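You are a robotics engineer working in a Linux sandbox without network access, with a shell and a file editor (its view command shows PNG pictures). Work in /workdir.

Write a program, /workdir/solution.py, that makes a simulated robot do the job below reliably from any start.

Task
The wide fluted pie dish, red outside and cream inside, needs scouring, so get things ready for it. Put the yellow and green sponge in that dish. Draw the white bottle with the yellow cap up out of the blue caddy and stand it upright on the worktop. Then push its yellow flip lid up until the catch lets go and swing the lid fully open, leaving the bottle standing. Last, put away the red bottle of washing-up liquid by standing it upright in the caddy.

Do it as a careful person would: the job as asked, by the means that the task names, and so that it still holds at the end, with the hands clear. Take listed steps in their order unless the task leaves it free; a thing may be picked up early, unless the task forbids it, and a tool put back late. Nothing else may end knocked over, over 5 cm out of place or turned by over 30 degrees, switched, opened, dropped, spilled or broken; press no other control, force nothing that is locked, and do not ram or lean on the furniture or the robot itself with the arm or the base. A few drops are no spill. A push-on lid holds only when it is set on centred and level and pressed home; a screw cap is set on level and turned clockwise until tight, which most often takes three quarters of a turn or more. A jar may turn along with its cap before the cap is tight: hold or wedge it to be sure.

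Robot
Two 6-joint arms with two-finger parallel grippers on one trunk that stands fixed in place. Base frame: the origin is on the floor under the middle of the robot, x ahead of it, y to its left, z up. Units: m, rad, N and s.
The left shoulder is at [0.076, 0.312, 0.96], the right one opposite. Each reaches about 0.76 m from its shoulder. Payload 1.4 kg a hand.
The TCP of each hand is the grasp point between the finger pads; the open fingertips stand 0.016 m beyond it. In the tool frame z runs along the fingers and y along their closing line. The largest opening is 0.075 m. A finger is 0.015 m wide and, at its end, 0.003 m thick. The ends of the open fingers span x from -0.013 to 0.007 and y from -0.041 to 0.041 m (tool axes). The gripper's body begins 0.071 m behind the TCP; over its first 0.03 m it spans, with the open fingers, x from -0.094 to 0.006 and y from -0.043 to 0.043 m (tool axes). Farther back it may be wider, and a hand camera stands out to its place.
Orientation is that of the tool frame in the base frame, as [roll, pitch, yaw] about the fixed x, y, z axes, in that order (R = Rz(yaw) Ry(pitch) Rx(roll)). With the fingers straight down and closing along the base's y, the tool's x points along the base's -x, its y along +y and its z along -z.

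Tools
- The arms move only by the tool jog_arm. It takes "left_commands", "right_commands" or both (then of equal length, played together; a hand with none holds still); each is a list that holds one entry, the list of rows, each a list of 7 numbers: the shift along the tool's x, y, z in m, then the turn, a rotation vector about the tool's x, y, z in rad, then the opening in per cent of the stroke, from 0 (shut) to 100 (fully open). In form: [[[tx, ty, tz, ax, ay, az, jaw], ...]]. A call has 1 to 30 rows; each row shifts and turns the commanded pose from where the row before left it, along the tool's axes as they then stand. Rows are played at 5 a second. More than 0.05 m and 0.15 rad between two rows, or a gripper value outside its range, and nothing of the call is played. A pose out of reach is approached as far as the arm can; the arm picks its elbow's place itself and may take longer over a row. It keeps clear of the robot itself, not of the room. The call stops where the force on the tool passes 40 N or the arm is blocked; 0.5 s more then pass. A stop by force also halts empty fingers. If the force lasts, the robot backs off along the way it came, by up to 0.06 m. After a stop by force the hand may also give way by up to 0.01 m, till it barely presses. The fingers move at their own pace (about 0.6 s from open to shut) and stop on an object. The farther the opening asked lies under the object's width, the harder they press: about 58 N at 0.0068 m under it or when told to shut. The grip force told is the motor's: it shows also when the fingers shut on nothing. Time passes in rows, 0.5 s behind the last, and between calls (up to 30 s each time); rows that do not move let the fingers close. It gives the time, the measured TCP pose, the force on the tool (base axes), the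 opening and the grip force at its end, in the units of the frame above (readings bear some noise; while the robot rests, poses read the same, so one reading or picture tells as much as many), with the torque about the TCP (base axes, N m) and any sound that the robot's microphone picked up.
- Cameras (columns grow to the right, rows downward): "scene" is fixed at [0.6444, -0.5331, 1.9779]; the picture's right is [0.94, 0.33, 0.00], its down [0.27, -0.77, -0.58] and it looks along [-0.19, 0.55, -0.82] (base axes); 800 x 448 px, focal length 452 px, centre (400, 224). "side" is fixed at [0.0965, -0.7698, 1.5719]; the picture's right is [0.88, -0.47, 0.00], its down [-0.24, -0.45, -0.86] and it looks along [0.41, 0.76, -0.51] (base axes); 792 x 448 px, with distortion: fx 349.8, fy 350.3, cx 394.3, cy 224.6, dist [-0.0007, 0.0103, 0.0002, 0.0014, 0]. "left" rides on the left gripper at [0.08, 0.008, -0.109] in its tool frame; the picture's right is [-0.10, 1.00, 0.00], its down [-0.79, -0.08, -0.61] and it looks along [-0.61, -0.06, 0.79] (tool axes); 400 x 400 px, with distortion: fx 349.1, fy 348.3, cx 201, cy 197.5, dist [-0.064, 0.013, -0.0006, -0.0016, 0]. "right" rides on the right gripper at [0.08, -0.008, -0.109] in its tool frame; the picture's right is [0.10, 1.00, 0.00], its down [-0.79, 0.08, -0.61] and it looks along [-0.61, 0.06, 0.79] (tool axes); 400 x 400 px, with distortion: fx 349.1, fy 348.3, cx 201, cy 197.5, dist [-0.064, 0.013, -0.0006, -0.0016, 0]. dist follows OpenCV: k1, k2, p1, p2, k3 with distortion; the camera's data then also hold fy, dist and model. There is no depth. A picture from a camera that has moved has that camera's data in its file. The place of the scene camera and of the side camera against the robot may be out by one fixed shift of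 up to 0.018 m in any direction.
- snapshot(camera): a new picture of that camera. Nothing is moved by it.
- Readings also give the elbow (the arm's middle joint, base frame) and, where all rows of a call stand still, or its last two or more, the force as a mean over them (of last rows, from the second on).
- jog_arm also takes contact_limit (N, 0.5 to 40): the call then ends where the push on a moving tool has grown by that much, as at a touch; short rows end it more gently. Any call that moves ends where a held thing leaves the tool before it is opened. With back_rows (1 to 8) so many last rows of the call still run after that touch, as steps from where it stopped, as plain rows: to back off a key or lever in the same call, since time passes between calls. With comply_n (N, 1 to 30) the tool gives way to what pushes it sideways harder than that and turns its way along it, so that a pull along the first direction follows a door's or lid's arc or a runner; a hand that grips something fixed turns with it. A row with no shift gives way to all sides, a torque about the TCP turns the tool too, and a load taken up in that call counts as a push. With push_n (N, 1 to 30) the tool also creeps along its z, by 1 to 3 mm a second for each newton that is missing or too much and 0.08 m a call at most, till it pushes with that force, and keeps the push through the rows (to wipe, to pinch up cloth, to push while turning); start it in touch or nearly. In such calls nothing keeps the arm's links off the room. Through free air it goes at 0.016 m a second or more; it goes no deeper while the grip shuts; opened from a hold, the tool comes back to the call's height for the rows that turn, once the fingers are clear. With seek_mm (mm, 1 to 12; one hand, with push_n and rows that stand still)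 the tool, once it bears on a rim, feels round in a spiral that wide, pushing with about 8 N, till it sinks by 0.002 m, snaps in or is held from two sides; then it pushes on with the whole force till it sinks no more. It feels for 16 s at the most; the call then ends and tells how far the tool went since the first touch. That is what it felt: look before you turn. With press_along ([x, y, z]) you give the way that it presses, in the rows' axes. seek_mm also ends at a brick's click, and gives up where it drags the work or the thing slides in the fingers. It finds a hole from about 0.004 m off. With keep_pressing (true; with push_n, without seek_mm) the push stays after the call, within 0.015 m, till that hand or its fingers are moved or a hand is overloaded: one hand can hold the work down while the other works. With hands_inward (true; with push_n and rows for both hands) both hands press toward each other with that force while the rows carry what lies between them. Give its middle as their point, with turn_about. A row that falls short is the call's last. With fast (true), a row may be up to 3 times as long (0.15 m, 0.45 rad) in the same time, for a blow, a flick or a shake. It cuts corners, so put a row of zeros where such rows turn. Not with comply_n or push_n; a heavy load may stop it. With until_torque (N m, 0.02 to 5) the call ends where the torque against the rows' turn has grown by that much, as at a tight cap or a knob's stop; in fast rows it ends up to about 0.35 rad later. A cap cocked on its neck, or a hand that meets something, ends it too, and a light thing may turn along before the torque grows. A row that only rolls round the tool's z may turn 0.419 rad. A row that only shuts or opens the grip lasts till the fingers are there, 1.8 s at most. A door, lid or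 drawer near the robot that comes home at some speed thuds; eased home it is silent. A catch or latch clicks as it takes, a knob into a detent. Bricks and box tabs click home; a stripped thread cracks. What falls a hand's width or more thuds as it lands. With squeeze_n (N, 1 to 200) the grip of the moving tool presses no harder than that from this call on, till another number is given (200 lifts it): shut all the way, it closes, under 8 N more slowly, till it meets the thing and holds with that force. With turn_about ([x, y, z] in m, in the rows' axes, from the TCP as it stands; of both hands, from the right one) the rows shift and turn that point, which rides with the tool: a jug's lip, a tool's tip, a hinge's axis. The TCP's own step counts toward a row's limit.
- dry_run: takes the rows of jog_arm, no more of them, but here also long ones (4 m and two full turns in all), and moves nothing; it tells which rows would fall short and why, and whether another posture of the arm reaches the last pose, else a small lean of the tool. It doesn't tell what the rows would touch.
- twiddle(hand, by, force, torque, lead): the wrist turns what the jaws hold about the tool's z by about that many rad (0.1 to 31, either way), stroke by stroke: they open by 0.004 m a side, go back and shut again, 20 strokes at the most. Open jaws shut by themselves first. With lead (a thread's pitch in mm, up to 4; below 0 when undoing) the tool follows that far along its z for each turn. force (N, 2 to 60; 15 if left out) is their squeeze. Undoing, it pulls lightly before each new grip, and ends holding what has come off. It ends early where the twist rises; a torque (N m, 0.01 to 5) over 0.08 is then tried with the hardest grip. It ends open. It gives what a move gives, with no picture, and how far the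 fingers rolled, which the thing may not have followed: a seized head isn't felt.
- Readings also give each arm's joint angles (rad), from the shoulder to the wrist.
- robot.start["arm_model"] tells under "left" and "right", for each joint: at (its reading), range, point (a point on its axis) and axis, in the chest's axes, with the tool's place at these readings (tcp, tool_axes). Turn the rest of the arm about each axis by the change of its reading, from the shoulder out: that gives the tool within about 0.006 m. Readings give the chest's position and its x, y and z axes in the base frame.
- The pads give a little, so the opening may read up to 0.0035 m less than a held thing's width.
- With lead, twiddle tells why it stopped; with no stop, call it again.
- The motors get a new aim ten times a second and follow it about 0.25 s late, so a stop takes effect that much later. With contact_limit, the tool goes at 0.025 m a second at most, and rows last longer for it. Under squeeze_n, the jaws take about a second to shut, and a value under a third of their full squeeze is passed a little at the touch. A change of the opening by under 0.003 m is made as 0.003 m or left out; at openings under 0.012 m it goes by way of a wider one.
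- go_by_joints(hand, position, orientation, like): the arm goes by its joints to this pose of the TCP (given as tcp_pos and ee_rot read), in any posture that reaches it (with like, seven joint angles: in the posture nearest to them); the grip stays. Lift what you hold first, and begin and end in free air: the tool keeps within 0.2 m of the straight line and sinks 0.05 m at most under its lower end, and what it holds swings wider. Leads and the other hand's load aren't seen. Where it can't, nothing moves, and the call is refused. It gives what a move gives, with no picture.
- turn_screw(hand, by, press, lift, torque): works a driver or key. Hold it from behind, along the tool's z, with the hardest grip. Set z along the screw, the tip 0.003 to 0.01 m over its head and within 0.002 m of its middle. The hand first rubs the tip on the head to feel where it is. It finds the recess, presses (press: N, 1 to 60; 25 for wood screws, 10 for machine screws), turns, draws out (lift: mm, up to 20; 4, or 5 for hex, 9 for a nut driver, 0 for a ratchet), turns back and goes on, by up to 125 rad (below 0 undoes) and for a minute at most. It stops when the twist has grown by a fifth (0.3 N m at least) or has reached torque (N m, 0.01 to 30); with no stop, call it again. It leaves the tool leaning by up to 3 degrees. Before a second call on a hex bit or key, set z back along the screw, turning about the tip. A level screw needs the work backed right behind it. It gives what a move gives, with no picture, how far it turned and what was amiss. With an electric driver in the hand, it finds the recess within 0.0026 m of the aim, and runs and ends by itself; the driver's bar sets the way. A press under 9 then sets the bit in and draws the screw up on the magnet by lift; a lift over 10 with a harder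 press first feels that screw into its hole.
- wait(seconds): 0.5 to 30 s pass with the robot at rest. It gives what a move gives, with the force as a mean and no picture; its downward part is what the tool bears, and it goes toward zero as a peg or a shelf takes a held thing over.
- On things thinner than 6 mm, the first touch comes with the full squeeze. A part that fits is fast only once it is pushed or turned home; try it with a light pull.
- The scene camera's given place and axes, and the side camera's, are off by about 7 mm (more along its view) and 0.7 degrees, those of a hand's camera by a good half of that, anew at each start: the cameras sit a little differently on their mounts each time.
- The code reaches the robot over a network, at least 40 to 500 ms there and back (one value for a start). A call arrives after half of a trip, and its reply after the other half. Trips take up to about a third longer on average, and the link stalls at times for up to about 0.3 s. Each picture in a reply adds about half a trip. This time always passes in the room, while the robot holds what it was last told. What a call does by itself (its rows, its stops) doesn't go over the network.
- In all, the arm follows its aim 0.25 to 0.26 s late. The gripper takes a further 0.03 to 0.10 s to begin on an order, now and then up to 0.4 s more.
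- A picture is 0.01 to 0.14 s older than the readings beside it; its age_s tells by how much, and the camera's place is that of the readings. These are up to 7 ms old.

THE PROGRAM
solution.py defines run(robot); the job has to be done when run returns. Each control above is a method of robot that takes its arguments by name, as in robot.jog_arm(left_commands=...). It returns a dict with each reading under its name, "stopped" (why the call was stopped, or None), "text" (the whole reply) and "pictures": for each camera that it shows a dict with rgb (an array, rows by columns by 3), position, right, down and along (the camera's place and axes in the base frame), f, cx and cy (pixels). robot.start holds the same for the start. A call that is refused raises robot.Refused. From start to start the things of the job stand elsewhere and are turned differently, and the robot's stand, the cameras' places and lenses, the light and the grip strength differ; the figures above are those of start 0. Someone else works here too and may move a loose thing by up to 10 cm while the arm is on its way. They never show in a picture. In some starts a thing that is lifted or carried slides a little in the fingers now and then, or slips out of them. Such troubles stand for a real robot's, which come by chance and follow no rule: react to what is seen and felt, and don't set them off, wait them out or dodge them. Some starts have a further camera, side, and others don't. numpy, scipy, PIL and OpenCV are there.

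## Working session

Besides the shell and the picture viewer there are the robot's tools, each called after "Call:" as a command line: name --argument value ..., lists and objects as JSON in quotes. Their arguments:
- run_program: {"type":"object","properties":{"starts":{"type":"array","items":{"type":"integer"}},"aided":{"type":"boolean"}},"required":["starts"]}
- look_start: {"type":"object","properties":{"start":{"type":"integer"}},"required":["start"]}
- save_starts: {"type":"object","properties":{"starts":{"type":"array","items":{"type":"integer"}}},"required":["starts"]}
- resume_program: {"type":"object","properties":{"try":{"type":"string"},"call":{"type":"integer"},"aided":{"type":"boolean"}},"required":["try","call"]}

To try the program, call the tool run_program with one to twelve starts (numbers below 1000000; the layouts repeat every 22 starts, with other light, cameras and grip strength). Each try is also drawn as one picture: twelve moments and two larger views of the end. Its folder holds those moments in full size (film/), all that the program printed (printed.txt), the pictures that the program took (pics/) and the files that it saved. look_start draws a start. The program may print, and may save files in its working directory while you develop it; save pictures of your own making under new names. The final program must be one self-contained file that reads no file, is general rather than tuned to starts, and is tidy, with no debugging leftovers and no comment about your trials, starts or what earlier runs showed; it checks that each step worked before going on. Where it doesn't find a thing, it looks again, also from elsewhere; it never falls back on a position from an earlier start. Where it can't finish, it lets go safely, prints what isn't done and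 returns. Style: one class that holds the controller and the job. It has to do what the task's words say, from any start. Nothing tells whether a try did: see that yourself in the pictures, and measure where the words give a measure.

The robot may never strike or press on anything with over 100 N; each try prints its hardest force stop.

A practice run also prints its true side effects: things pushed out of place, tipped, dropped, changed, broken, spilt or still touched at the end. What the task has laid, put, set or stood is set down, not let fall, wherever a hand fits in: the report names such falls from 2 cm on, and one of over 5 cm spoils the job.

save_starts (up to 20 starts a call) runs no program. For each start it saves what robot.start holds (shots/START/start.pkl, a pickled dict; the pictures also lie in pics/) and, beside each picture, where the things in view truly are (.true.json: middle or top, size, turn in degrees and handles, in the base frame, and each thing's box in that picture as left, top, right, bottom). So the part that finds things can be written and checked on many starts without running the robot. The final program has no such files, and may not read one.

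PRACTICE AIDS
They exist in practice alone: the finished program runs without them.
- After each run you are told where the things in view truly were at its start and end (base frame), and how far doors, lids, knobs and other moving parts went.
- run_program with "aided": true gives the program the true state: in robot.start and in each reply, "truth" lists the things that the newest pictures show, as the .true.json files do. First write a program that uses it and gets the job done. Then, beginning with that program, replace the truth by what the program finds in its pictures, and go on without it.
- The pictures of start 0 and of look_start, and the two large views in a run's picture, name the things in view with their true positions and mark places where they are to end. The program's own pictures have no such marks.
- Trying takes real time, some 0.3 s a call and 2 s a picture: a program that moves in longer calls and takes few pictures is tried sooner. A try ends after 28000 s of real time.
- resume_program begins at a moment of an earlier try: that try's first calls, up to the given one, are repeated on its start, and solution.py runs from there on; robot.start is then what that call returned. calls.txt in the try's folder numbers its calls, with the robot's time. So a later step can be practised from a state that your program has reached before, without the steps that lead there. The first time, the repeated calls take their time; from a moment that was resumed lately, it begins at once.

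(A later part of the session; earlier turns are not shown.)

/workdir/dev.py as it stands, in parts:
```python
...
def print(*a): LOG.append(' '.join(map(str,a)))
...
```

```bash
cd /workdir && cat src/a_geom.py src/b_shapes.py src/d_arm.py
```

```text
"""Gets things ready for scouring the pie dish.

The sponge goes into the dish, the white bottle comes out of the caddy and has its flip lid opened, and the red bottle
goes into the caddy. Things are found by fitting their silhouettes to the pictures: roughly with the fixed cameras,
then closely with the camera of the hand that is to take them. Units are m, rad and N.
"""
from functools import lru_cache
from types import SimpleNamespace

import cv2
import numpy as np
from scipy.spatial.transform import Rotation

UP = np.array([0.0, 0.0, 1.0])
DEG = np.pi / 180
TOP = 0.923             # height of the worktop
EDGE = 0.36             # x of the worktop's front edge


# ---------------------------------------------------------------- geometry

def unit(vector):
    return vector / np.linalg.norm(vector, axis=-1, keepdims=True)


def turn(vector):
    """Rotation matrix (or a stack of them) of a rotation vector."""
    return Rotation.from_rotvec(vector).as_matrix()


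def turn_between(a, b):
    """Rotation vector, in a's own axes, that leads from pose a to pose b."""
    return Rotation.from_matrix(a[:3, :3].T @ b[:3, :3]).as_rotvec()


def level(heading):
    """Horizontal unit vector with this heading."""
    return np.stack([np.cos(heading), np.sin(heading), np.zeros_like(heading)], -1)


def wrap(angle, period=2 * np.pi):
    return (angle + period / 2) % period - period / 2


def mesh(*axes):
    """Every combination of the given values, one to a row."""
    return np.stack(np.meshgrid(*axes, indexing='ij'), -1).reshape(-1, len(axes))


def frame(position, axes):
    """Pose (or stack of poses) as a 4 x 4 matrix."""
    position = np.asarray(position, float)
    pose = np.zeros(np.broadcast_shapes(position.shape[:-1], axes.shape[:-2]) + (4, 4))
    pose[..., :3, :3], pose[..., :3, 3], pose[..., 3, 3] = axes, position, 1
    return pose


def frame_of(state):
    """Pose of a thing from its state: [x, y, z of its foot, yaw, lean about x, lean about y]."""
    return frame(state[..., :3], turn(state[..., [4, 5, 3]] * [1, 1, 0]) @ turn(state[..., 3:4] * UP))


def state_of(pose):
    """State of a thing that stands upright at this pose."""
    yaw = np.arctan2(pose[..., 1, :1], pose[..., 0, :1])
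    return np.concatenate([pose[..., :3, 3], yaw, 0 * yaw, 0 * yaw], -1)


def carried(pose, points):
    """Points given in a pose's frame, in the base frame."""
    return points @ np.swapaxes(pose[..., :3, :3], -1, -2) + pose[..., None, :3, 3]


def placed(state, points):
    return carried(frame_of(state), points)


def shifted(pose, shift):
    return frame(pose[..., :3, 3] + shift, pose[..., :3, :3])


def distance(a, b):
    """How far two states or points lie apart on the worktop."""
    return np.linalg.norm(a[..., :2] - b[..., :2], axis=-1)


def straight(start, end, count):
    """Evenly spaced poses on the way from one pose to another, without the first."""
    part = np.arange(1, count + 1)[:, None] / count
    return frame(start[:3, 3] + part * (end - start)[:3, 3], start[:3, :3] @ turn(part * turn_between(start, end)))


def best(entries):
    """The entry that begins with the highest score."""
    return max(entries, key=lambda entry: entry[0])


def minimise(cost, bounds, random, rounds=10, size=150):
    """Parameters within the bounds that make the cost least, by differential evolution."""
    low, high = np.array(bounds, float).T
    trials = np.vstack([(low + high) / 2, random.uniform(low, high, (5 * size, len(low)))])
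    costs = cost(trials)
    for done in range(rounds):
        keep = np.argsort(costs)[:20]
        base, plus, minus = trials[keep][random.integers(20, size=(3, size))]
        noise = random.normal(size=base.shape) * (high - low) * 0.06 * (1 - done / rounds)
        new = np.clip(base + (0.6 * (plus - minus) + noise) * (random.random(base.shape) < 0.7), low, high)
        trials, costs = np.vstack([trials[keep], new]), np.r_[costs[keep], cost(new)]
    return trials[costs.argmin()], costs.min()


# ---------------------------------------------------------------- the things

def ring(a, b, z, power=2.0, count=32):
    """Points of a level superellipse with half-axes a and b."""
    angle = np.linspace(0, 2 * np.pi, count, endpoint=False)
    circle = level(angle)
    return np.sign(circle) * abs(circle) ** (2 / power) * [a, b, 0] + z * UP


def rounded(a, b, radius, z):
    """Points of a level rectangle with half-sides a and b and rounded corners."""
    points = ring(radius, radius, z, count=24) @ turn(UP * np.pi / 24)
    return points + np.sign(points) * [a - radius, b - radius, 0]


def piece(colour_name, *rings):
    """A convex piece of one colour."""
    return colour_name, np.vstack(rings)


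SPONGE = [piece('green', rounded(0.048, 0.0325, 0.004, 0.024), rounded(0.048, 0.0325, 0.004, 0.032)),
          piece('foam', rounded(0.048, 0.0325, 0.004, 0.0), rounded(0.048, 0.0325, 0.004, 0.024))]
DISH = [piece('pale', ring(0.124, 0.124, 0.045))]
CADDY = [piece('blue', rounded(0.165, 0.115, 0.025, 0.0), rounded(0.18, 0.13, 0.035, 0.115)),
         piece('blue', mesh([-0.065, 0.065], [-0.004, 0.004], [0.115, 0.21]))]
WHITE_BODY = [piece('pale', ring(0.018, 0.018, 0.184), ring(0.0172, 0.0172, 0.191)),
              piece('pale', ring(0.027, 0.019, 0.17, 2.2), ring(0.018, 0.018, 0.184)),
              piece('pale', ring(0.04, 0.023, 0.135, 2.4), ring(0.039, 0.023, 0.148, 2.4),
                    ring(0.0355, 0.0222, 0.157, 2.3), ring(0.027, 0.019, 0.17, 2.2)),
              piece('pale', ring(0.04, 0.023, 0.0, 2.4), ring(0.04, 0.023, 0.135, 2.4))]
RED_BOTTLE = [piece('red', ring(0.039, 0.025, 0.1, 2.4), ring(0.039, 0.025, 0.128, 2.4),
                    ring(0.0355, 0.0235, 0.14, 2.4), ring(0.0255, 0.019, 0.16, 2.2)),
              piece('red', ring(0.0255, 0.019, 0.16, 2.2), ring(0.016, 0.014, 0.18)),
              piece('red', ring(0.016, 0.014, 0.18), ring(0.012, 0.012, 0.196)),
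              piece('pale', ring(0.015, 0.015, 0.196), ring(0.015, 0.015, 0.211)),
              piece('pale', ring(0.009, 0.009, 0.211), ring(0.009, 0.009, 0.223), ring(0.007, 0.007, 0.225)),
              piece('red', ring(0.034, 0.023, 0.07, 2.4), ring(0.039, 0.025, 0.1, 2.4)),
              piece('red', ring(0.036, 0.022, 0.0, 2.4), ring(0.039, 0.025, 0.006, 2.4),
                    ring(0.039, 0.025, 0.04, 2.4), ring(0.034, 0.023, 0.07, 2.4))]

HINGE = np.array([0.0, 0.02, 0.207])        # the white bottle's y leads from the lid's tab to its hinge
LID_ANGLES = np.arange(0, 151, 10) * DEG


def on_lid(angle, points):
    """Where points of the shut flip lid come to lie when it is open by this angle."""
    return (points - HINGE) @ turn([-angle, 0, 0]).T + HINGE


def lid_arc(angle):
    """Point under the lid at which a fingertip swings it at this angle, and the pitch of the fingers there."""
    radius = np.interp(angle, [10 * DEG, 60 * DEG], [0.033, 0.027])
    return on_lid(angle, HINGE + [0, -radius, 0.003]), np.interp(angle, [10 * DEG, 120 * DEG], [10 * DEG, 25 * DEG])


def white_bottle(angle):
    """The white bottle with its lid open by this angle."""
    lid = np.vstack([ring(0.0195, 0.0195, 0.205), ring(0.0195, 0.0195, 0.2135), ring(0.018, 0.018, 0.2148)])
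    return [piece('yellow', ring(0.0195, 0.0195, 0.191), ring(0.0195, 0.0195, 0.205)),
            piece('yellow', on_lid(angle, lid))] + WHITE_BODY


# shape, band: its silhouette, and the width of the strip along it that is searched
# yaws, tilts: the turns to try, and the angles about its own x at which it may come to rest, both in degrees
# blocks: what it takes up, as [half length, half width, corner radius, height, wall or 0 if solid, y of the middle]
# height, spot, width, squeeze: where it is gripped, with which spot of the tool, how wide it is there and how hard
# grips: bounds of the hand's pitch and roll on it, and of how far off its middle it may be taken
# weight, middle, hull: its weight, the height at which that acts, and points on its outside
THINGS = {
    'white bottle': SimpleNamespace(
        shape=white_bottle(0), band=0.005, yaws=[0], tilts=[0],
        blocks=[[0.04, 0.023, 0.018, 0.16, 0, 0], [0.028, 0.022, 0.021, 0.215, 0, 0]],
        height=0.203, spot=(-0.007, 0, -0.002), width=0.039, squeeze=200, grips=[(-5 * DEG, 15 * DEG), (0, 0), (0, 0)],
        weight=6.5, middle=0.095, hull=np.vstack([ring(0.04, 0.023, z, 2.4, 8) for z in (0, 0.07, 0.14)])),
    'red bottle': SimpleNamespace(
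        shape=RED_BOTTLE, band=0.005, yaws=range(-90, 90, 30), tilts=[0],
        blocks=[[0.039, 0.025, 0.02, 0.15, 0, 0], [0.025, 0.019, 0.018, 0.175, 0, 0], [0.015, 0.015, 0.015, 0.226, 0, 0]],
        height=0.203, spot=(-0.007, 0, -0.002), width=0.03, squeeze=200, grips=[(-8 * DEG, 15 * DEG), (0, 0), (0, 0)],
        weight=5.0, middle=0.085, hull=np.vstack([ring(0.039, 0.025, z, 2.4, 8) for z in (0, 0.065, 0.13)])),
    'caddy': SimpleNamespace(
        shape=CADDY, band=0.012, yaws=[0, -15, 15], tilts=[0], height=0.1,
        blocks=[[0.176, 0.126, 0.03, 0.118, 0.01, 0], [0.17, 0.005, 0.002, 0.14, 0, 0],
                [0.125, 0.005, 0.002, 0.18, 0, 0], [0.085, 0.005, 0.002, 0.212, 0, 0]]),
    'dish': SimpleNamespace(
        shape=DISH, band=0.008, yaws=[0], tilts=[0], height=0.045, blocks=[[0.118, 0.118, 0.118, 0.046, 0.018, 0]]),
    'sponge': SimpleNamespace(
        shape=SPONGE, band=0.007, yaws=range(-80, 100, 20), tilts=[0, 90, -90, 180], blocks=[[0.048, 0.033, 0.004, 0.032, 0, 0]],
        height=0.024, spot=(0, 0, 0), width=0.042, squeeze=10,
        grips=[(35 * DEG, 110 * DEG), (-18 * DEG, 18 * DEG), (-0.025, 0.025)],
        weight=0.0, middle=0.016, hull=mesh([-0.048, 0, 0.048], [-0.032, 0.032], [0, 0.032]))}
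BOTTLES = 'white bottle', 'red bottle'


def around(block, margin):
    """Points whose hull holds a block with this much to spare."""
    length, width, corner, height, wall, middle = block
    sizes = np.add([length, width, corner], margin + wall / 2)
    return np.vstack([rounded(*sizes, -margin), rounded(*sizes, height + margin)]) + [0, middle, 0]


@lru_cache(None)
def posture(name, tilt=0, lid=0.0):
    """A thing with its lid, if it has one, open by this angle; or the sponge as it rests at this tilt."""
    thing = SimpleNamespace(**vars(THINGS[name]), name=name)
    if name == 'white bottle' and lid:
        thing.shape, thing.blocks = white_bottle(lid), thing.blocks + [[0.02, 0.02, 0.02, 0.24, 0, 0.034]]
    if tilt:
        axes = turn([tilt * DEG, 0, 0])
        corners = thing.hull @ axes.T
        pose = frame([0, -corners[:, 1].mean(), -corners[:, 2].min()], axes)
        thing.shape = [(colour_name, carried(pose, points)) for colour_name, points in thing.shape]
        thing.hull = carried(pose, thing.hull)
        length, width, height = thing.hull.max(0)
        thing.blocks, thing.yaws = [[length, width, 0.004, height, 0, 0]], range(-90, 90, 10)
        if abs(tilt) == 90:
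            thing.height, thing.width = height / 2, 0.026
    return thing


# Where things are set down: the floor's height, how high a thing has to be lifted to get in or out, and the bounds of
# its place (x and y in the site's frame), of how far it may lean, and of how far short of that place it may hover.
SITES = {
    'worktop': SimpleNamespace(floor=0.0, lift=0.045, bounds=[(EDGE + 0.08, 0.6), (-0.5, 0.3), (0, 0), (0, 0)]),
    'dish': SimpleNamespace(floor=0.008, lift=0.07, bounds=[(-0.035, 0.035), (-0.035, 0.035), (0, 30 * DEG), (0, 0.07)]),
    'caddy': SimpleNamespace(floor=0.004, lift=0.15, bounds=[(-0.11, 0.11), (-0.066, -0.06), (0, 10 * DEG), (0, 0)])}
HEADINGS = (-120 * DEG, 120 * DEG)

# Bounds of the left hand's height and pitch on the white bottle, and of the right hand's slant to the lid.
LID_CHOICES = [(0.11, 0.13), (0, 14 * DEG), (0, 22 * DEG)]


# ---------------------------------------------------------------- the arms

BASE = {'left': np.array([0.06, 0.3, 0.96]), 'right': np.array([0.06, -0.3, 0.96])}
OTHER = {'left': 'right', 'right': 'left'}
SHOULDER, UPPER, FORE, WRIST = 0.02, 0.264, np.hypot(0.245, 0.06), 0.074
CRANK = np.arctan2(0.06, 0.245)
WRIST_TO_TCP = np.array([0.044, 0.0, 0.166])
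LOWEST = np.array([-2.0, -1.536, CRANK + 0.1, -1.536, -1.536, -2.06])
HIGHEST = np.array([2.0, 2.06, 3.05, 1.536, 1.536, 2.06])
STIFFNESS = np.array([80.0, 80.0, 80.0, 10.0, 10.0, 10.0])        # N m / rad
FRICTION = np.array([0.008, 0.014, 0.012, 0.007, 0.008, 0.006])   # rad that a moving joint trails its aim
STROKE = 0.075
DRIFT = np.array([0.025, 0.025, 0.035])                           # how far the readings' error varies with the posture
HEAVY = 3.9             # a load that bends the wrist so far that jog_arm, unlike go_by_joints, takes the arm for blocked

# Corners of one open finger's tip, of that whole finger and of the palm, in the tool frame.
FINGERTIP = np.array([[0.0058, 0.0463, -0.014], [0.0055, 0.0428, 0.002], [0.005, 0.0402, 0.016],
                      [0.0042, 0.0378, 0.016], [-0.0065, 0.0376, 0.016], [-0.02, 0.0376, 0.001]])
FINGER = np.vstack([FINGERTIP, [[0.007, 0.066, -0.056], [0.007, 0.0376, -0.056], [-0.065, 0.0376, -0.04],
                                [-0.065, 0.06, -0.056]]])
PALM = mesh([-0.1, 0.007], [-0.07, 0.07], [-0.064, -0.07])
NAIL = (-0.0015, 0.0, 0.016)        # the end of the shut fingers
MIRROR = np.array([1, -1, 1])


def pointing(heading, pitch, roll=0.0):
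    """Tool axes with the fingers along a heading and pitched down; at zero roll they close level, camera below."""
    heading, pitch, roll = np.broadcast_arrays(heading, pitch, roll)
    angles = np.stack([heading, pitch + np.pi / 2, roll], -1)
    return Rotation.from_euler('ZYZ', angles.reshape(-1, 3)).as_matrix().reshape(heading.shape + (3, 3))


def reaching(point, axes, spot):
    """The pose with these axes that puts a spot of the tool on a point."""
    return frame(point - axes @ np.asarray(spot, float), axes)


def backed(pose, way):
    """The pose drawn back along the fingers."""
    return shifted(pose, -way * pose[..., :3, 2])


def facing(hand, out=0.22, height=0.22, pitch=30 * DEG, heading=0.0):
    """A pose in front of the worktop, facing it; by default the one in which the hand is parked."""
    return frame(BASE[hand] + out * level(heading) + height * UP, pointing(heading, pitch))


def forward(hand, joints):
    """The tool's pose, and a point on each joint's axis with its direction."""
    swing, lift, elbow, bend, side, roll = np.moveaxis(joints[..., None], -2, 0)
    out = level(swing[..., 0])
    across = np.cross(UP, out)
    shoulder = BASE[hand] + SHOULDER * out
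    middle = shoulder + UPPER * (np.sin(lift) * out + np.cos(lift) * UP)
    slope = lift + elbow - CRANK
    cuff = middle + FORE * (np.sin(slope) * out + np.cos(slope) * UP)
    ahead = np.sin(lift + elbow + bend) * out + np.cos(lift + elbow + bend) * UP
    wrist = cuff + WRIST * ahead
    under = np.cross(across, ahead)
    z = np.cos(side) * ahead + np.sin(side) * across
    x = np.cos(roll) * under + np.sin(roll) * np.cross(z, under)
    axes = np.stack([x, np.cross(z, x), z], -1)
    return (frame(wrist + axes @ WRIST_TO_TCP, axes),
            np.stack([BASE[hand] + 0 * out, shoulder, middle, cuff, wrist, wrist], -2),
            np.stack([UP + 0 * out, across, across, across, -under, z], -2))


def inverse(hand, pose):
    """Joint angles for a pose. Out of reach, the elbow comes out beyond its range, the more the farther."""
    x, z = pose[..., :3, 0], pose[..., :3, 2]
    wrist = pose[..., :3, 3] - pose[..., :3, :3] @ WRIST_TO_TCP - BASE[hand]
    swing = np.arctan2(wrist[..., 1], wrist[..., 0])
    out = level(swing)
    side = np.arcsin(np.clip((z * np.cross(UP, out)).sum(-1), -1, 1))
    pitch = np.arctan2(-z[..., 2], (z * out).sum(-1))
    under = -np.sin(pitch)[..., None] * out - np.cos(pitch)[..., None] * UP
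    roll = np.arctan2((x * np.cross(z, under)).sum(-1), (x * under).sum(-1))
    far = (wrist * out).sum(-1) - SHOULDER - WRIST * np.cos(pitch)
    high = wrist[..., 2] + WRIST * np.sin(pitch)
    span = np.hypot(far, high)
    lift = np.arctan2(far, high) - np.arccos(np.clip((span ** 2 + UPPER ** 2 - FORE ** 2) / (2 * span * UPPER), -1, 1))
    elbow = CRANK + np.arccos(np.clip((span ** 2 - UPPER ** 2 - FORE ** 2) / (2 * UPPER * FORE), -1, 1))
    bend = pitch + np.pi / 2 - lift - elbow
    return np.stack([swing, lift, elbow - 5 * np.maximum(span - UPPER - FORE, 0), bend, side, roll], -1)


def slack(joints):
    """How far the joints are from the nearest end of their ranges."""
    return np.minimum(joints - LOWEST, HIGHEST - joints).min(-1)


def spare_reach(joints):
    """How much farther the wrist would get with the elbow straight."""
    return (UPPER + FORE) * (1 - np.cos((joints[..., 2] - CRANK) / 2))


def yielding(hand, joints, force, spot=(0.0, 0.0, 0.0)):
    """How far each soft joint gives under a force that acts at a spot of the tool."""
    pose, points, axes = forward(hand, joints)
    lever = carried(pose, np.array([spot], float)) - points
    return (axes * np.cross(lever, np.asarray(force, float)[..., None, :])).sum(-1) / STIFFNESS


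def rows_through(poses):
    """Rows for jog_arm that lead from each pose to the next: one each, or more where one would be too long."""
    for start, end in zip(poses, poses[1:]):
        way = max(np.linalg.norm((end - start)[:3, 3]) / 0.049, np.linalg.norm(turn_between(start, end)) / 0.148)
        for pose in straight(start, end, int(way) + 1):
            yield [*(pose - start)[:3, 3] @ start[:3, :3], *turn_between(start, pose)]
            start = pose


def corners_of(postures):
    """The few postures of a path between which the joints can move evenly, and not too far at a time."""
    first = 0
    for last in range(1, len(postures)):
        chord, ways = postures[last] - postures[first], np.array(postures[first:last]) - postures[first]
        aside = ways - np.outer(ways @ chord, chord) / (chord @ chord + 1e-9)
        if abs(aside).max() > 0.015 or abs(chord).max() > 0.4:
            first = last - 1
            yield postures[first]
    yield postures[-1]
```

```bash
cd /workdir && cat src/e_room.py src/f_grips.py src/z3_plan.py; cat dev.py; cat tools/devsol.sh tools/build.py tools/show.sh
```

```text
# ---------------------------------------------------------------- room to move

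# Balls [x, y, z, radius] in the tool frame; a finger's are given for shut jaws.
FINGER_BALLS = np.array([[-0.001, 0.001, 0.010, 0.006], [-0.007, 0.002, -0.004, 0.011], [-0.005, 0.005, -0.024, 0.012],
                         [-0.03, 0.005, -0.024, 0.012], [-0.008, 0.013, -0.045, 0.015], [-0.05, 0.013, -0.045, 0.015]])
HAND_BALLS = np.vstack([mesh([-0.012, -0.05, -0.085], [-0.027, 0, 0.027], [-0.078], [0.02]),
                        mesh([-0.044], [0], [-0.11, -0.14, -0.17], [0.036]),
                        mesh([0, 0.025, 0.05], [0], [-0.123], [0.012]), [[0.081, 0, -0.118, 0.022]]])
FINGERS = 2 * len(FINGER_BALLS)

# The worktop and the robot's trunk, each as a state with a block like those of the things.
FURNITURE = [(np.array([EDGE + 1, 0, 0, 0]), [1, 2, 0.001, 0, 0, 0]), (np.zeros(4), [0.05, 0.05, 0.05, 1, 0, 0])]

# The berth that a travelling arm should give the things, the other arm, and its own limits.
BERTHS = np.array([0.04, 0.025, 0.012])


def arm_balls(hand, joints, opening):
    """Centres and radii of balls that cover the fingers, then the hand and the forearm."""
    pose, points, _ = forward(hand, joints)
    finger = FINGER_BALLS + [0, opening / 2, 0, 0]
    balls = np.vstack([finger, finger * [*MIRROR, 1], HAND_BALLS])
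    part = np.linspace(0, 1, 6)[:, None]
    forearm = points[..., 2:3, :] * (1 - part) + points[..., 3:4, :] * part
    return np.concatenate([carried(pose, balls[:, :3]), forearm], -2), np.r_[balls[:, 3], np.full(len(part), 0.045)]


def room(centres, radii, blocks):
    """Least distance from the balls to the blocks; below zero inside one."""
    xs, ys, zs = np.ascontiguousarray(np.moveaxis(centres - TOP * UP, -1, 0), np.float32)
    least = np.ones(xs.shape, np.float32)
    for state, (length, width, corner, height, wall, middle) in blocks:
        x, y, yaw = (state[..., i, None].astype(np.float32) for i in (0, 1, 3))
        u = abs((xs - x) * np.cos(yaw) + (ys - y) * np.sin(yaw)) - (length - corner)
        v = abs((ys - y) * np.cos(yaw) - (xs - x) * np.sin(yaw) - middle) - (width - corner)
        beside = corner_distance(u, v) - corner
        least = np.minimum(least, corner_distance(abs(beside) - wall / 2 if wall else beside, zs - height))
    return (least - radii).min(-1)


def solid(blocks):
    return [(state, [*block[:4], 0, block[5]]) for state, block in blocks]


def corner_distance(u, v):
    """Signed distance from the quadrant in which u and v are both negative."""
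    return np.sqrt(np.maximum(u, 0) ** 2 + np.maximum(v, 0) ** 2) + np.minimum(np.maximum(u, v), 0)


def apart(first, second):
    """Least distance between two sets of balls."""
    (a, a_radii), (b, b_radii) = [(centres.astype(np.float32), radii.astype(np.float32)) for centres, radii in (first, second)]
    squares = (a * a).sum(-1)[..., :, None] + (b * b).sum(-1)[..., None, :] - 2 * a @ np.swapaxes(b, -1, -2)
    return (np.sqrt(np.maximum(squares, 0)) - a_radii[:, None] - b_radii).min((-1, -2))


def crowding(margin):
    """Cost of a margin: 1 for none, falling off quickly with room to spare."""
    return np.exp(-np.maximum(margin, 0) / 0.012) + np.maximum(-margin, 0) / 0.003


# ---------------------------------------------------------------- grips; all of these take stacks of choices as well

def nearest(heading, line):
    """Of the two ways along a line, the heading that is nearer to the given one."""
    return heading - wrap(heading - line, np.pi)


def grip_on(thing, state, choice):
    """The tool's pose on a thing, for a choice of [heading, pitch, roll, way off its middle]."""
    heading, pitch, roll, off = choice.T
    if thing.name == 'sponge':
        heading = nearest(heading, state[..., 3])
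    point = state[..., :3] + (thing.height + 0.02 * abs(roll))[..., None] * UP - off[..., None] * level(heading)
    return reaching(point, turn(roll[..., None] * level(heading)) @ pointing(heading, pitch), thing.spot)


def held_as(thing, state, choice):
    """The tool's pose in the frame of the thing it holds; the pads take out the roll as they shut."""
    return np.linalg.inv(frame_of(state)) @ grip_on(thing, state, choice * [1, 1, 0, 1])


def landing(name, site, origin, grip, choice):
    """A held thing's poses over a site and on it, for a choice of [x, y, lean, way short, the hand's heading]."""
    x, y, lean, short, heading = choice.T
    yaw = origin[..., 3]
    foot = origin[..., :3] + x[..., None] * level(yaw) + y[..., None] * level(yaw + np.pi / 2) + SITES[site].floor * UP
    upright = turn((heading - np.arctan2(-grip[..., 0, 1], grip[..., 1, 1]))[..., None] * UP)
    leaning = frame(foot + 0.045 * np.sin(lean)[..., None] * UP, turn(lean[..., None] * level(heading - np.pi / 2)) @ upright)
    hover = shifted(leaning, SITES[site].lift * UP - short[..., None] * level(heading))
    return hover, leaning if name == 'sponge' else frame(foot, upright)


def holding(state, choice):
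    """The left hand's pose on the white bottle's body, for a choice within LID_CHOICES."""
    height, pitch, _ = choice.T
    return frame_of(state) @ reaching(height[..., None] * UP, pointing(0.0, pitch), (0, 0, 0.008))


def lid_dislike(choice):
    """A steep left hand, or a right one with little slant, lets the left hand hide the cap from the right camera."""
    _, pitch, slant = choice.T
    return (pitch / (15 * DEG)) ** 2 + (slant / (14 * DEG) - 1) ** 2


def touching(state, choice, point, pitch=0.0):
    """The right hand's pose, flat on its side, with the end of its shut fingers at a point of the white bottle."""
    return frame_of(state) @ reaching(np.array(point), pointing(np.pi / 2 + choice.T[2], pitch, np.pi / 2), NAIL)


    # ---- planning; a world maps the things' names to their states, or to stacks of states that they may come to have

    def blocks(self, hand, world, without=None):
        """What an arm has to keep clear of on the worktop."""
        found = [(state, block) for name, state in world.items() if name != without for block in self.thing(name).blocks]
        if self.border is not None:
            found.append((np.array([EDGE + 1, self.border - 1, 0, 0, 0, 0]), [0.97, 1, 0.001, 0.09, 0, 0]))
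        return [(state + self.shift(hand), block) for state, block in found]

    def clearances(self, hand, joints, opening, blocks, weight=0.0, first=0):
        """How clear the arm is of the blocks and, from its first ball on, of the furniture; and of its own limits."""
        centres, radii = arm_balls(hand, joints, opening)
        centres = centres - self.arms[hand].offset * UP
        aims = joints - yielding(hand, joints, -weight * UP) if weight else joints
        return (np.minimum(room(centres, radii, blocks), room(centres[..., first:, :], radii[first:], FURNITURE)),
                np.minimum(0.15 * slack(aims), spare_reach(aims)))

    def margin(self, *arm_and_blocks):
        return np.minimum(*self.clearances(*arm_and_blocks))

    def load_margin(self, hand, thing, poses, blocks):
        return room(carried(poses, thing.hull) - self.arms[hand].offset * UP, 0.0, blocks)

    def handling_margins(self, hand, thing, blocks, pose, laden):
        """Margins of the open hand on its way to or from a pose on a thing, and of poses in which it carries that."""
        empty = np.stack([backed(pose, way) for way in (0, 0.045, 0.1)])
        return [*self.margin(hand, inverse(hand, empty), STROKE, blocks, 0, FINGERS),
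                *self.margin(hand, inverse(hand, laden), thing.width, blocks, thing.weight, FINGERS)]

    def lid_margins(self, world, choice):
        left, right = (world['white bottle'] + self.shift(hand) for hand in ('left', 'right'))
        holds = inverse('left', np.stack([backed(holding(left, choice), way) for way in (0, 0.06, 0.125)]))
        touches = [([0, -0.085, 0.21], 0.0), ([0, -0.02, 0.26], 0.0), lid_arc(0.0), lid_arc(165 * DEG)]
        flips = inverse('right', np.stack([touching(right, choice, *touch) for touch in touches]))
        centres, radii = arm_balls('left', holds[0], STROKE)
        return [*self.margin('left', holds, STROKE, self.blocks('left', world, 'white bottle')),
                *self.margin('right', flips, 0.0, self.blocks('right', world, 'white bottle')),
                *apart(arm_balls('right', flips, 0.0), (centres + (right - left)[..., None, :3], radii))]

    def origin(self, hand, world, site):
        return world.get(site, np.array([0, 0, TOP, 0, 0, 0])) + self.shift(hand)

    def rate_legs(self, legs, choices):
        """Margins and dislike of choices for carrying things leg by leg; a leg is (thing, hand, site)."""
        world, sites, margins, dislike = dict(self.things), {}, [], 0
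        for (name, hand, site), choice in zip(legs, np.split(choices, len(legs), 1)):
            thing, state = self.thing(name), world[name] + self.shift(hand)
            blocks, grip = self.blocks(hand, world, name), self.arms[hand].grip
            if sites or self.arms[hand].holds != name:
                pose, lift = grip_on(thing, state, choice[:, :4]), SITES[sites.get(name, self.site_of(name))].lift
                laden = np.stack([shifted(pose, part * lift * UP) for part in (0.5, 1)])
                margins += self.handling_margins(hand, thing, blocks, pose, laden)
                grip = held_as(thing, state, choice[:, :4])
            hover, end = landing(name, site, self.origin(hand, world, site), grip, choice[:, 4:])
            descent = np.linspace(hover, end, 4)
            margins += self.handling_margins(hand, thing, blocks, end @ grip, descent @ grip)
            margins += [*self.load_margin(hand, thing, descent, blocks)]
            world[name], sites[name] = state_of(end) - self.shift(hand), site
            if site == 'worktop':
                margins.append(self.load_margin(hand, thing, end, solid(blocks)) - 0.02)
                if name == 'white bottle':
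                    margins += self.lid_margins(world, np.tile(np.mean(LID_CHOICES, 1), (len(choice), 1)))
            _, _, roll, off, x, y, lean, short, _ = choice.T
            dislike = dislike + (roll / 0.35) ** 2 + (off / 0.05) ** 2 + (lean / 0.7) ** 2 + short
            dislike = dislike + {'dish': (x * x + y * y) / 0.06 ** 2, 'caddy': (x / 0.15) ** 2}.get(site, 0)
        return margins, dislike

    def choose(self, rate, bounds):
        """The choice with the most room and the least dislike, with its cost and its least margin."""
        def cost(choices):
            margins, dislike = rate(choices)
            return crowding(np.array(margins)).sum(0) + dislike

        choice, least = minimise(cost, bounds, self.random, rounds=2 * len(bounds) + 4)
        return SimpleNamespace(choice=choice, cost=least, margin=np.min(rate(choice[None])[0]))

    def plan(self, *legs):
        bounds = [bound for name, _, site in legs for bound in [HEADINGS, *THINGS[name].grips, *SITES[site].bounds, HEADINGS]]
        plan = self.choose(lambda choices: self.rate_legs(legs, choices), bounds)
        plan.legs = legs
        return plan

    def best_plan(self, name, site, aside=()):
        """Plan to bring a thing to a site: straight, or else after setting it or another thing down elsewhere."""
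        plans = [self.plan((name, hand, site)) for hand in BASE]
        if max(plan.margin for plan in plans) < 0.012:
            plans += [self.plan((first, hand, 'worktop'), (name, then, site))
                      for first in (name, *aside) for hand in BASE for then in BASE]
        plan = min(plans, key=lambda plan: plan.cost + 0.7 * len(plan.legs))
        if plan.margin < 0:
            raise RuntimeError(f'there is no room to move the {name}')
        return plan

import sys,os,pickle,time,copy,glob,traceback
sys.path[:0]=['/workdir','/workdir/tools']
import job
from job import *
from dims import states
np.set_printoptions(precision=4,suppress=True,linewidth=220)
import builtins
LOG=[]
def print(*a): LOG.append(' '.join(map(str,a)))
def say(*a): print(*a); builtins.print(*a)
job.print=say
KEY=dict(white='white bottle',red='red bottle')
LIMIT=6
def mm(v): return '('+','.join(f'{x*1e3:.0f}' for x in v)+')'
def st(s): return f'({s[0]:.3f},{s[1]:.3f},{s[2]:.3f},{np.degrees(s[3]):.0f})'
class Spy:
    def __init__(s,r): s.r=r; s.start=r.start; s.Refused=r.Refused; s.n=0; s.truth={}; s.T={}; s.log=[]; s.busy=lambda:(); s.note(r.start)
    def note(s,rep):
        t=rep.get('truth')
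        if t:
            for x in (t['things'] if isinstance(t,dict) else t):
                o=s.truth.get(x['name'])
                if o and 'centre' in x and x['name'] in('pie dish','carry caddy','sponge','cream cleaner','washing-up liquid') and np.linalg.norm(np.subtract(x['centre'],o['centre']))>0.008 and x['name'] not in s.busy(): say(f'  [{s.n}] MOVED',x['name'],mm(np.subtract(x['centre'],o['centre'])),x.get('tilt'))
                s.truth[x['name']]=x
            s.T={KEY.get(k,k):v for k,v in states(list(s.truth.values())).items()}
        if rep.get('stopped'): say('  !!stopped',s.n,rep['stopped'])
        for k in rep:
            if any(w in k for w in('reach','sound','hear','short','clear')): print('  !!',s.n,k,rep[k])
        s.log.append((s.n,{k:v for k,v in rep.items() if k!='pictures'}))
        return rep
    def __getattr__(s,n):
        def f(**k):
            rep=getattr(s.r,n)(**k); s.n+=1; return s.note(rep)
        return f
class Dev(Job):
    def __init__(s,robot,resume=None):
        super().__init__(Spy(robot)); s.saved={}; s.resumed=bool(resume); s.robot.busy=lambda:[{'red bottle':'washing-up liquid','white bottle':'cream cleaner'}.get(n,n) for n in s.unsure]
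        if resume:
            run,k=resume; old=pickle.load(open(glob.glob(f'/workdir/runs/{run}*')[0]+'/states.pkl','rb'))[k]
            rd=old.pop('reading')|s.reading; arms=old.pop('arms')
            for h in arms: s.arms[h].__dict__.update(arms[h].__dict__)
            s.__dict__.update(old); s.reading=rd; s.robot.n=k; s.resumed=True
            if 'shown' not in old: s.shown={n:(v.copy(),0) for n,v in s.things.items() if n not in s.unsure}
            if s.usual_offset is None and old.get('registered'): s.usual_offset=s.arms['right'].offset*[1,1,0]
    def keep(s):
        d={k:v for k,v in s.__dict__.items() if k not in('robot','saved')}; d['reading']=d['reading']|{'pictures':{}}
        s.saved[s.robot.n]=copy.deepcopy(d)
    def where(s):
        return '>'.join(f.name for f in traceback.extract_stack() if f.filename.endswith('job.py') and f.name not in('run','<lambda>','play','bring','attempt','act','work','<genexpr>'))
    def recover(s,*a):
        s.troubles=getattr(s,'troubles',0)+1
        if s.troubles>LIMIT: raise SystemExit('too many troubles')
        super().recover(*a)
    def attempt(s,action):
        def act():
            try: action()
            except Exception as e:
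                if not isinstance(e,(RuntimeError,s.robot.Refused)): say('BUG',traceback.format_exc())
                raise
        return super().attempt(act)
    def get_ready(s):
        if not s.resumed: super().get_ready()
    def calibrate(s,h,p):
        r=super().calibrate(h,p); print('  calib',h,r,mm(s.arms[h].mount)); return r
    def play(s,h,*a,**k):
        try: super().play(h,*a,**k)
        finally:
            A=s.arms[h]; P=s.pose(h); G=s.target(h); z=P[:3,2]
            print(f"[{s.robot.n}] {s.reading['time']:.1f} {h[0].upper()} {s.where()} p={mm(P[:3,3])} hp={np.degrees(np.arctan2(z[1],z[0])):.0f},{np.degrees(np.arcsin(-z[2])):.0f} e={mm((P-G)[:3,3])} {np.degrees(np.linalg.norm(turn_between(P,G))):.1f}d aim={mm((A.aim-P)[:3,3])} w={A.model[12]:.1f} gap={s.gap(h)*1e3:.1f}")
            s.keep()
    def jaws(s,h,*a):
        super().jaws(h,*a); print(f"[{s.robot.n}] {s.reading['time']:.1f} {h[0].upper()} jaws {a} gap={s.gap(h)*1e3:.1f} force={s.reading[h+'_grasp_force']} e={mm(s.miss(h))}"); s.keep()
    def look_for(s,n):
        say(f'[{s.robot.n}] look_for',n); super().look_for(n); print(f'[{s.robot.n}] found',st(s.things[n]),s.tilts[n],'true',st(s.robot.T.get(n,np.zeros(4)))); s.keep()
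    def survey(s,*a,**k):
        r=super().survey(*a,**k); T=s.robot.T
        print(f'[{s.robot.n}] survey {r*1e3:.0f}','unsure',sorted(s.unsure),*[f"{n[0]}{st(v)}"+(f'/{s.tilts[n]}' if s.tilts[n] else '')+(mm((v-T[n])[:2]) if n in T else '') for n,v in s.things.items()])
        if T: print('      TRUE',*[f"{n[0]}{st(v)}" for n,v in T.items()],'tilts',[(n[:5],x.get('tilt')) for n,x in s.robot.truth.items() if x.get('tilt')],'lid',s.robot.truth.get('cream cleaner flip lid',{}).get('now'))
        s.keep(); return r
    def sight(s,h,n,*reach):
        old=job.locate; got=[]
        def loc(*a): r=old(*a); got.append(r); return r
        job.locate=loc
        try: return super().sight(h,n,*reach)
        finally:
            job.locate=old; T=s.robot.T; s.keep()
            if got: print(f'[{s.robot.n}] sight',h[0].upper(),n,st(got[0][0]),f'reach {reach[0]} lean {np.degrees(got[0][0][4:]).round(1)} sup {got[0][1]:.2f}',(f"lid {np.degrees(s.lid):.0f}/{s.robot.truth.get('cream cleaner flip lid',{}).get('now')}" if n[0]=='w' and s.lid_pushes else ''),'offset',mm(s.arms[h].offset),('vs true '+mm((got[0][0]-T[n])[:3])+f' {np.degrees(wrap(got[0][0][3]-T[n][3],np.pi)):.0f}') if n in T else '')
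    def follow(s,h,v):
        r=super().follow(h,v)
        if s.arms[h].holds=='red bottle': print(f'  follow off {r*1e3:.0f} offset',mm(s.arms[h].offset))
        return r
    def plan(s,*legs):
        p=super().plan(*legs)
        if any(a.holds for a in s.arms.values()): print('  replan',legs,p.choice.round(3),f'margin {p.margin*1e3:.0f} cost {p.cost:.2f}')
        return p
    def choose(s,rate,b):
        p=super().choose(rate,b)
        if len(b) in(3,5): print('  choice',p.choice.round(3),f'margin {p.margin*1e3:.0f}')
        return p
    def best_plan(s,*a):
        p=super().best_plan(*a); print('  plan',p.legs,p.choice.round(3),f'margin {p.margin*1e3:.0f} cost {p.cost:.2f}'); return p
def go(robot,resume=None,cls=Dev):
    j=cls(robot,resume)
    try: j.run()
    except SystemExit as e: say(e)
    finally: open('log.txt','w').write('\n'.join(LOG)); LOG.clear(); pickle.dump(j.saved,open('states.pkl','wb')); pickle.dump(j.robot.log,open('log.pkl','wb'))
#!/bin/bash
# usage: devsol.sh [RUN CALL]
cd /workdir; python3 tools/build.py
R=None; [ -n "$1" ] && R="('$1',$2)"
printf "import sys\nsys.path.insert(0,'/workdir')\nimport dev\ndef run(robot): dev.go(robot,$R)\n" > solution.py
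import glob,sys
src=''.join(open(f).read() for f in sorted(glob.glob('/workdir/src/*.py')))
open('/workdir/job.py','w').write(src)
if len(sys.argv)>1: open('/workdir/solution.py','w').write(src)
#!/bin/bash
# show.sh RUN LO HI : printed lines between two call numbers
awk -v lo=$2 -v hi=$3 'match($0,/^\[[0-9]+\]/){n=substr($0,2,RLENGTH-2)+0} n>=lo&&n<=hi' $(ls /workdir/runs/$1/log.txt /workdir/runs/$1*/log.txt /workdir/runs/$1*/printed.txt 2>/dev/null | sort -t/ -k5 -s | head -1) | cut -c1-${4:-200}
```

```bash
cd /workdir && tools/show.sh 039_start56 14 34 220; echo; tools/show.sh 039_start46 36 56 220; ls runs/039_start56 runs/039_start56/film; head -40 runs/039_start56/calls.txt | cut -c1-120
```

```text
[14] sight R sponge (0.447,-0.098,0.933,-23) reach 0.025 lean [ 3.1 -3.3] sup 0.85  offset (14,38,10) vs true (6,7,10) -1
[15] 42.3 R pick_up>close_in>line p=(402,-81,988) hp=-17,47 e=(1,2,-2) 0.3d aim=(-1,-3,3) w=0.0 gap=75.0
[16] sight R sponge (0.447,-0.098,0.934,-23) reach 0.025 lean [ 3.1 -3.3] sup 0.84  offset (14,37,11) vs true (6,7,11) -1
[17] 45.0 R pick_up>close_in>line p=(432,-91,959) hp=-17,47 e=(1,1,1) 0.4d aim=(-0,-1,-5) w=0.0 gap=75.0
[18] 48.7 R jaws (0, 10) gap=43.0 force=6.9 e=(2,1,-0)
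[19] 51.1 R pick_up>line p=(431,-93,982) hp=-17,47 e=(-0,-1,-1) 0.2d aim=(1,0,7) w=0.0 gap=40.1
[20] 52.6 R pick_up>line p=(431,-93,1002) hp=-17,47 e=(-0,-1,-2) 0.2d aim=(1,1,8) w=0.0 gap=40.1
[21] survey 0 unsure ['sponge'] w(0.502,0.121,0.927,-90)(-3,-29) r(0.445,-0.311,0.923,-192)(-9,-42) c(0.561,0.213,0.923,-89)(-3,-27) d(0.653,-0.163,0.923,-90)(1,-23) s(0.432,-0.137,0.923,-23)(-8,-33)
      TRUE d(0.652,-0.140,0.923,-174) c(0.564,0.240,0.923,-90) w(0.505,0.150,0.927,-90) r(0.454,-0.269,0.923,164) s(0.440,-0.104,0.964,158) tilts [] lid -0.0
  replan (('sponge', 'right', 'dish'),) [ 0.843  1.312  0.002  0.    -0.002 -0.008  0.16   0.018  0.143] margin 23 cost 0.87
[22] 59.3 R set_down>travel>swing p=(619,-131,1040) hp=12,38 e=(-2,-2,0) 0.2d aim=(3,1,-3) w=0.0 gap=40.1
[23] survey 0 unsure ['sponge'] w(0.502,0.121,0.927,-90)(-3,-29) r(0.445,-0.311,0.923,-192)(-9,-42) c(0.561,0.213,0.923,-89)(-3,-27) d(0.653,-0.163,0.923,-90)(1,-23) s(0.625,-0.166,0.931,8)(-5,-34)
      TRUE d(0.652,-0.140,0.923,-174) c(0.564,0.240,0.923,-90) w(0.505,0.150,0.927,-90) r(0.454,-0.269,0.923,164) s(0.630,-0.132,1.001,-168) tilts [] lid -0.0
[24] 62.0 R set_down>line p=(626,-128,1016) hp=12,38 e=(-0,1,-1) 0.4d aim=(2,-0,-8) w=0.0 gap=40.1
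[25] 63.9 R set_down>line p=(635,-126,981) hp=12,38 e=(0,1,-0) 0.5d aim=(2,-3,-9) w=0.0 gap=40.1
[26] 66.0 R set_down>lower>line p=(643,-124,968) hp=12,36 e=(5,3,13) 1.9d aim=(-4,-3,-22) w=0.0 gap=40.1
[27] 67.8 R set_down>lower>line p=(640,-125,974) hp=12,37 e=(2,2,6) 0.9d aim=(-0,-2,5) w=0.0 gap=40.1
[28] 69.4 R jaws (0.075,) gap=75.0 force=0.0 e=(2,2,6)
[29] 72.0 R set_down>let_go>line p=(570,-141,1023) hp=12,38 e=(2,1,-1) 0.2d aim=(-4,-1,3) w=0.0 gap=75.0
[30] sight R sponge (0.662,-0.121,0.954,9) reach 0.025 lean [ 2.1 -0.3] sup 0.05  offset (14,37,11) vs true (57,16,-0) 8
Trouble: the right camera does not show the sponge where it should be
  !! 31 heard thud, thud, thud
[31] 77.7 R set_down>let_go>park>travel>swing p=(278,-298,1181) hp=0,30 e=(-2,2,1) 0.5d aim=(-2,-2,-2) w=0.0 gap=75.0
[32] survey 0 unsure ['sponge'] w(0.502,0.121,0.927,-90)(-3,-29) r(0.445,-0.311,0.923,-192)(-9,-42) c(0.561,0.213,0.923,-89)(-3,-27) d(0.653,-0.163,0.923,-90)(1,-23) s(0.646,-0.159,0.931,8)(376,-412)
      TRUE d(0.652,-0.140,0.923,-175) c(0.564,0.240,0.923,-90) w(0.505,0.150,0.927,-90) r(0.454,-0.269,0.923,164) s(0.270,0.253,0.039,-109) tilts [] lid -0.0
[32] look_for sponge
[33] 88.3 R take_stock>look_for>travel>swing p=(298,-188,1122) hp=26,60 e=(3,2,2) 0.7d aim=(-1,-0,-1) w=0.0 gap=75.0

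[36] sight R sponge (0.430,-0.082,0.920,-104) reach 0.06 lean [0.3 2. ] sup 0.65  offset (16,-5,-3) vs true (0,6,-3) 1
[37] 107.1 R pick_up>close_in>line p=(422,-126,982) hp=78,51 e=(1,-1,4) 0.7d aim=(-1,1,-8) w=0.0 gap=74.8
[38] sight R sponge (0.430,-0.082,0.920,-103) reach 0.025 lean [0.4 2.1] sup 0.79  offset (16,-5,-3) vs true (0,6,-3) 1
[39] 110.0 R pick_up>close_in>line p=(426,-97,944) hp=79,51 e=(-0,0,0) 0.6d aim=(-1,0,-6) w=0.0 gap=74.8
[40] 113.2 R jaws (0, 10) gap=48.1 force=7.0 e=(0,0,-3)
[41] 115.6 R pick_up>line p=(426,-98,966) hp=80,52 e=(-1,-0,-3) 0.6d aim=(0,1,7) w=0.0 gap=45.2
[42] 117.2 R pick_up>line p=(425,-98,987) hp=79,52 e=(-1,-0,-2) 0.5d aim=(0,1,8) w=0.0 gap=45.2
[43] survey 0 unsure ['sponge'] w(0.524,0.118,0.927,-90)(-17,20) r(0.484,-0.299,0.923,-24)(-10,8) c(0.580,0.208,0.923,-88)(-20,20) d(0.657,-0.173,0.923,-90)(-16,17) s(0.413,-0.077,0.923,-104)(-14,11)
      TRUE d(0.673,-0.190,0.923,-123) c(0.600,0.188,0.923,-90) w(0.541,0.098,0.927,-90) r(0.494,-0.307,0.923,-18) s(0.427,-0.088,0.967,-104) tilts [] lid -0.0
  replan (('sponge', 'right', 'dish'),) [ 0.265  1.687  0.003 -0.001 -0.    -0.009  0.218  0.013 -0.024] margin 24 cost 0.80
[44] 124.0 R set_down>travel>swing p=(628,-174,1032) hp=1,39 e=(-1,2,4) 0.4d aim=(2,-4,-6) w=0.0 gap=45.2
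[45] survey 0 unsure ['sponge'] w(0.524,0.118,0.927,-90)(-17,20) r(0.484,-0.299,0.923,-24)(-10,8) c(0.580,0.208,0.923,-88)(-20,20) d(0.657,-0.173,0.923,-90)(-16,17) s(0.633,-0.170,0.931,179)(-2,1)
      TRUE d(0.673,-0.190,0.923,-123) c(0.600,0.188,0.923,-90) w(0.541,0.098,0.927,-90) r(0.494,-0.307,0.923,-18) s(0.635,-0.171,1.017,-179) tilts [] lid -0.0
[46] 126.2 R set_down>settle p=(630,-174,1027) hp=1,39 e=(1,2,-1) 0.3d aim=(-0,-5,4) w=0.0 gap=45.2
[47] 127.8 R set_down>line p=(633,-176,1006) hp=1,39 e=(-1,-0,2) 0.2d aim=(2,-4,-8) w=0.0 gap=45.2
[48] 129.6 R set_down>line p=(639,-178,973) hp=1,39 e=(-1,-2,3) 0.3d aim=(2,-1,-10) w=0.0 gap=45.2
[49] 131.8 R set_down>lower>line p=(644,-175,952) hp=1,38 e=(1,1,9) 1.2d aim=(-2,-0,-16) w=0.0 gap=45.2
[50] 133.4 R set_down>lower>line p=(642,-175,954) hp=1,38 e=(-0,1,3) 0.6d aim=(0,0,4) w=0.0 gap=45.2
[51] 135.0 R jaws (0.075,) gap=75.1 force=0.0 e=(-1,1,4)
[52] 137.4 R set_down>let_go>line p=(572,-180,1007) hp=1,39 e=(-0,-2,-2) 0.2d aim=(-2,2,3) w=0.0 gap=75.1
[53] sight R sponge (0.663,-0.152,0.947,174) reach 0.025 lean [2.1 1. ] sup 0.00  offset (16,-5,-3) vs true (79,20,-8) -4
Trouble: the right camera does not show the sponge where it should be
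  !! 54 heard thud, thud
[54] 143.3 R set_down>let_go>park>travel>swing p=(278,-304,1183) hp=-0,29 e=(-2,-4,3) 0.8d aim=(-0,3,-4) w=0.0 gap=75.1
[55] survey 0 unsure ['sponge'] w(0.524,0.118,0.927,-90)(-17,20) r(0.484,-0.299,0.923,-24)(-10,8) c(0.580,0.208,0.923,-88)(-20,20) d(0.657,-0.173,0.923,-90)(-16,17) s(0.648,-0.171,0.931,179)(454,65)
      TRUE d(0.673,-0.190,0.923,-123) c(0.600,0.188,0.923,-90) w(0.541,0.098,0.927,-90) r(0.494,-0.307,0.923,-18) s(0.194,-0.236,0.000,177) tilts [] lid -0.0
[55] look_for sponge
[56] 153.5 R take_stock>look_for>travel>swing p=(318,-300,1121) hp=-1,61 e=(-2,1,1) 0.8d aim=(2,2,-3) w=0.0 gap=75.1
runs/039_start56:
calls.txt
film
film.png
log.pkl
log.txt
pics
printed.txt
solution.py
states.pkl

runs/039_start56/film:
00_0s.png
01_28s.png
02_53s.png
03_72s.png
04_192s.png
05_307s.png
06_517s.png
07_634s.png
08_927s.png
09_1170s.png
10_1450s.png
11_1579s.png
1 2.1 s jog_arm
2 4.7 s jog_arm
3 7.2 s jog_arm
4 10.2 s jog_arm
5 10.4 s snapshot
6 23.1 s jog_arm
7 23.4 s snapshot
8 28.3 s jog_arm
9 28.5 s snapshot
10 35.2 s jog_arm
11 35.5 s snapshot
12 36.7 s snapshot
13 40.2 s jog_arm
14 40.4 s snapshot
15 42.3 s jog_arm
16 42.6 s snapshot
17 45.0 s jog_arm
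18 48.7 s jog_arm
19 51.1 s jog_arm
20 52.6 s jog_arm
21 52.8 s snapshot
22 59.3 s jog_arm
23 59.6 s snapshot
24 62.0 s jog_arm
25 63.9 s jog_arm
26 66.0 s jog_arm
27 67.8 s jog_arm
28 69.4 s jog_arm
29 72.0 s jog_arm
30 72.2 s snapshot
31 77.7 s jog_arm
32 78.0 s snapshot
33 88.3 s jog_arm
34 88.6 s snapshot
35 121.0 s jog_arm
36 123.8 s jog_arm
37 124.1 s snapshot
38 154.3 s jog_arm
39 158.1 s jog_arm
40 158.4 s snapshot
```

```bash
cd /workdir && ls runs/039_start56/pics | head -30; python3 - <<'E'
import cv2,glob,numpy as np
a=[cv2.imread(glob.glob(f'runs/039_start{s}/pics/{n:03d}_right.png')[0]) for s,n in ((56,30),(46,53)) if glob.glob(f'runs/039_start{s}/pics/{n:03d}_right.png')]
print(len(a))
if a: cv2.imwrite('/tmp/v.png',cv2.resize(np.hstack(a),None,fx=1.8,fy=1.8))
E
```

```text
000_left.json
000_left.png
000_right.json
000_right.png
000_scene.json
000_scene.png
000_side.json
000_side.png
006_scene.json
006_scene.png
009_right.json
009_right.png
012_scene.json
012_scene.png
015_scene.json
015_scene.png
016_right.json
016_right.png
018_right.json
018_right.png
021_right.json
021_right.png
027_scene.json
027_scene.png
030_scene.json
030_scene.png
039_right.json
039_right.png
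042_scene.json
042_scene.png
0
```

```bash
cd /workdir && ls runs/039_start46/pics | grep right.png | head -20 | tr '\n' ' '; python3 - <<'E'
import cv2,glob,numpy as np
a=[cv2.imread('runs/039_start56/pics/039_right.png'),cv2.imread('runs/039_start56/pics/021_right.png')]
cv2.imwrite('/tmp/v.png',cv2.resize(np.hstack(a),None,fx=2,fy=2,interpolation=cv2.INTER_CUBIC))
E
```

```text
000_right.png 010_right.png 016_right.png 019_right.png 040_right.png 047_right.png 049_right.png 068_right.png 074_right.png 078_right.png 090_right.png 105_right.png 109_right.png 121_right.png 134_right.png 138_right.png 150_right.png 164_right.png 168_right.png 178_right.png 
```

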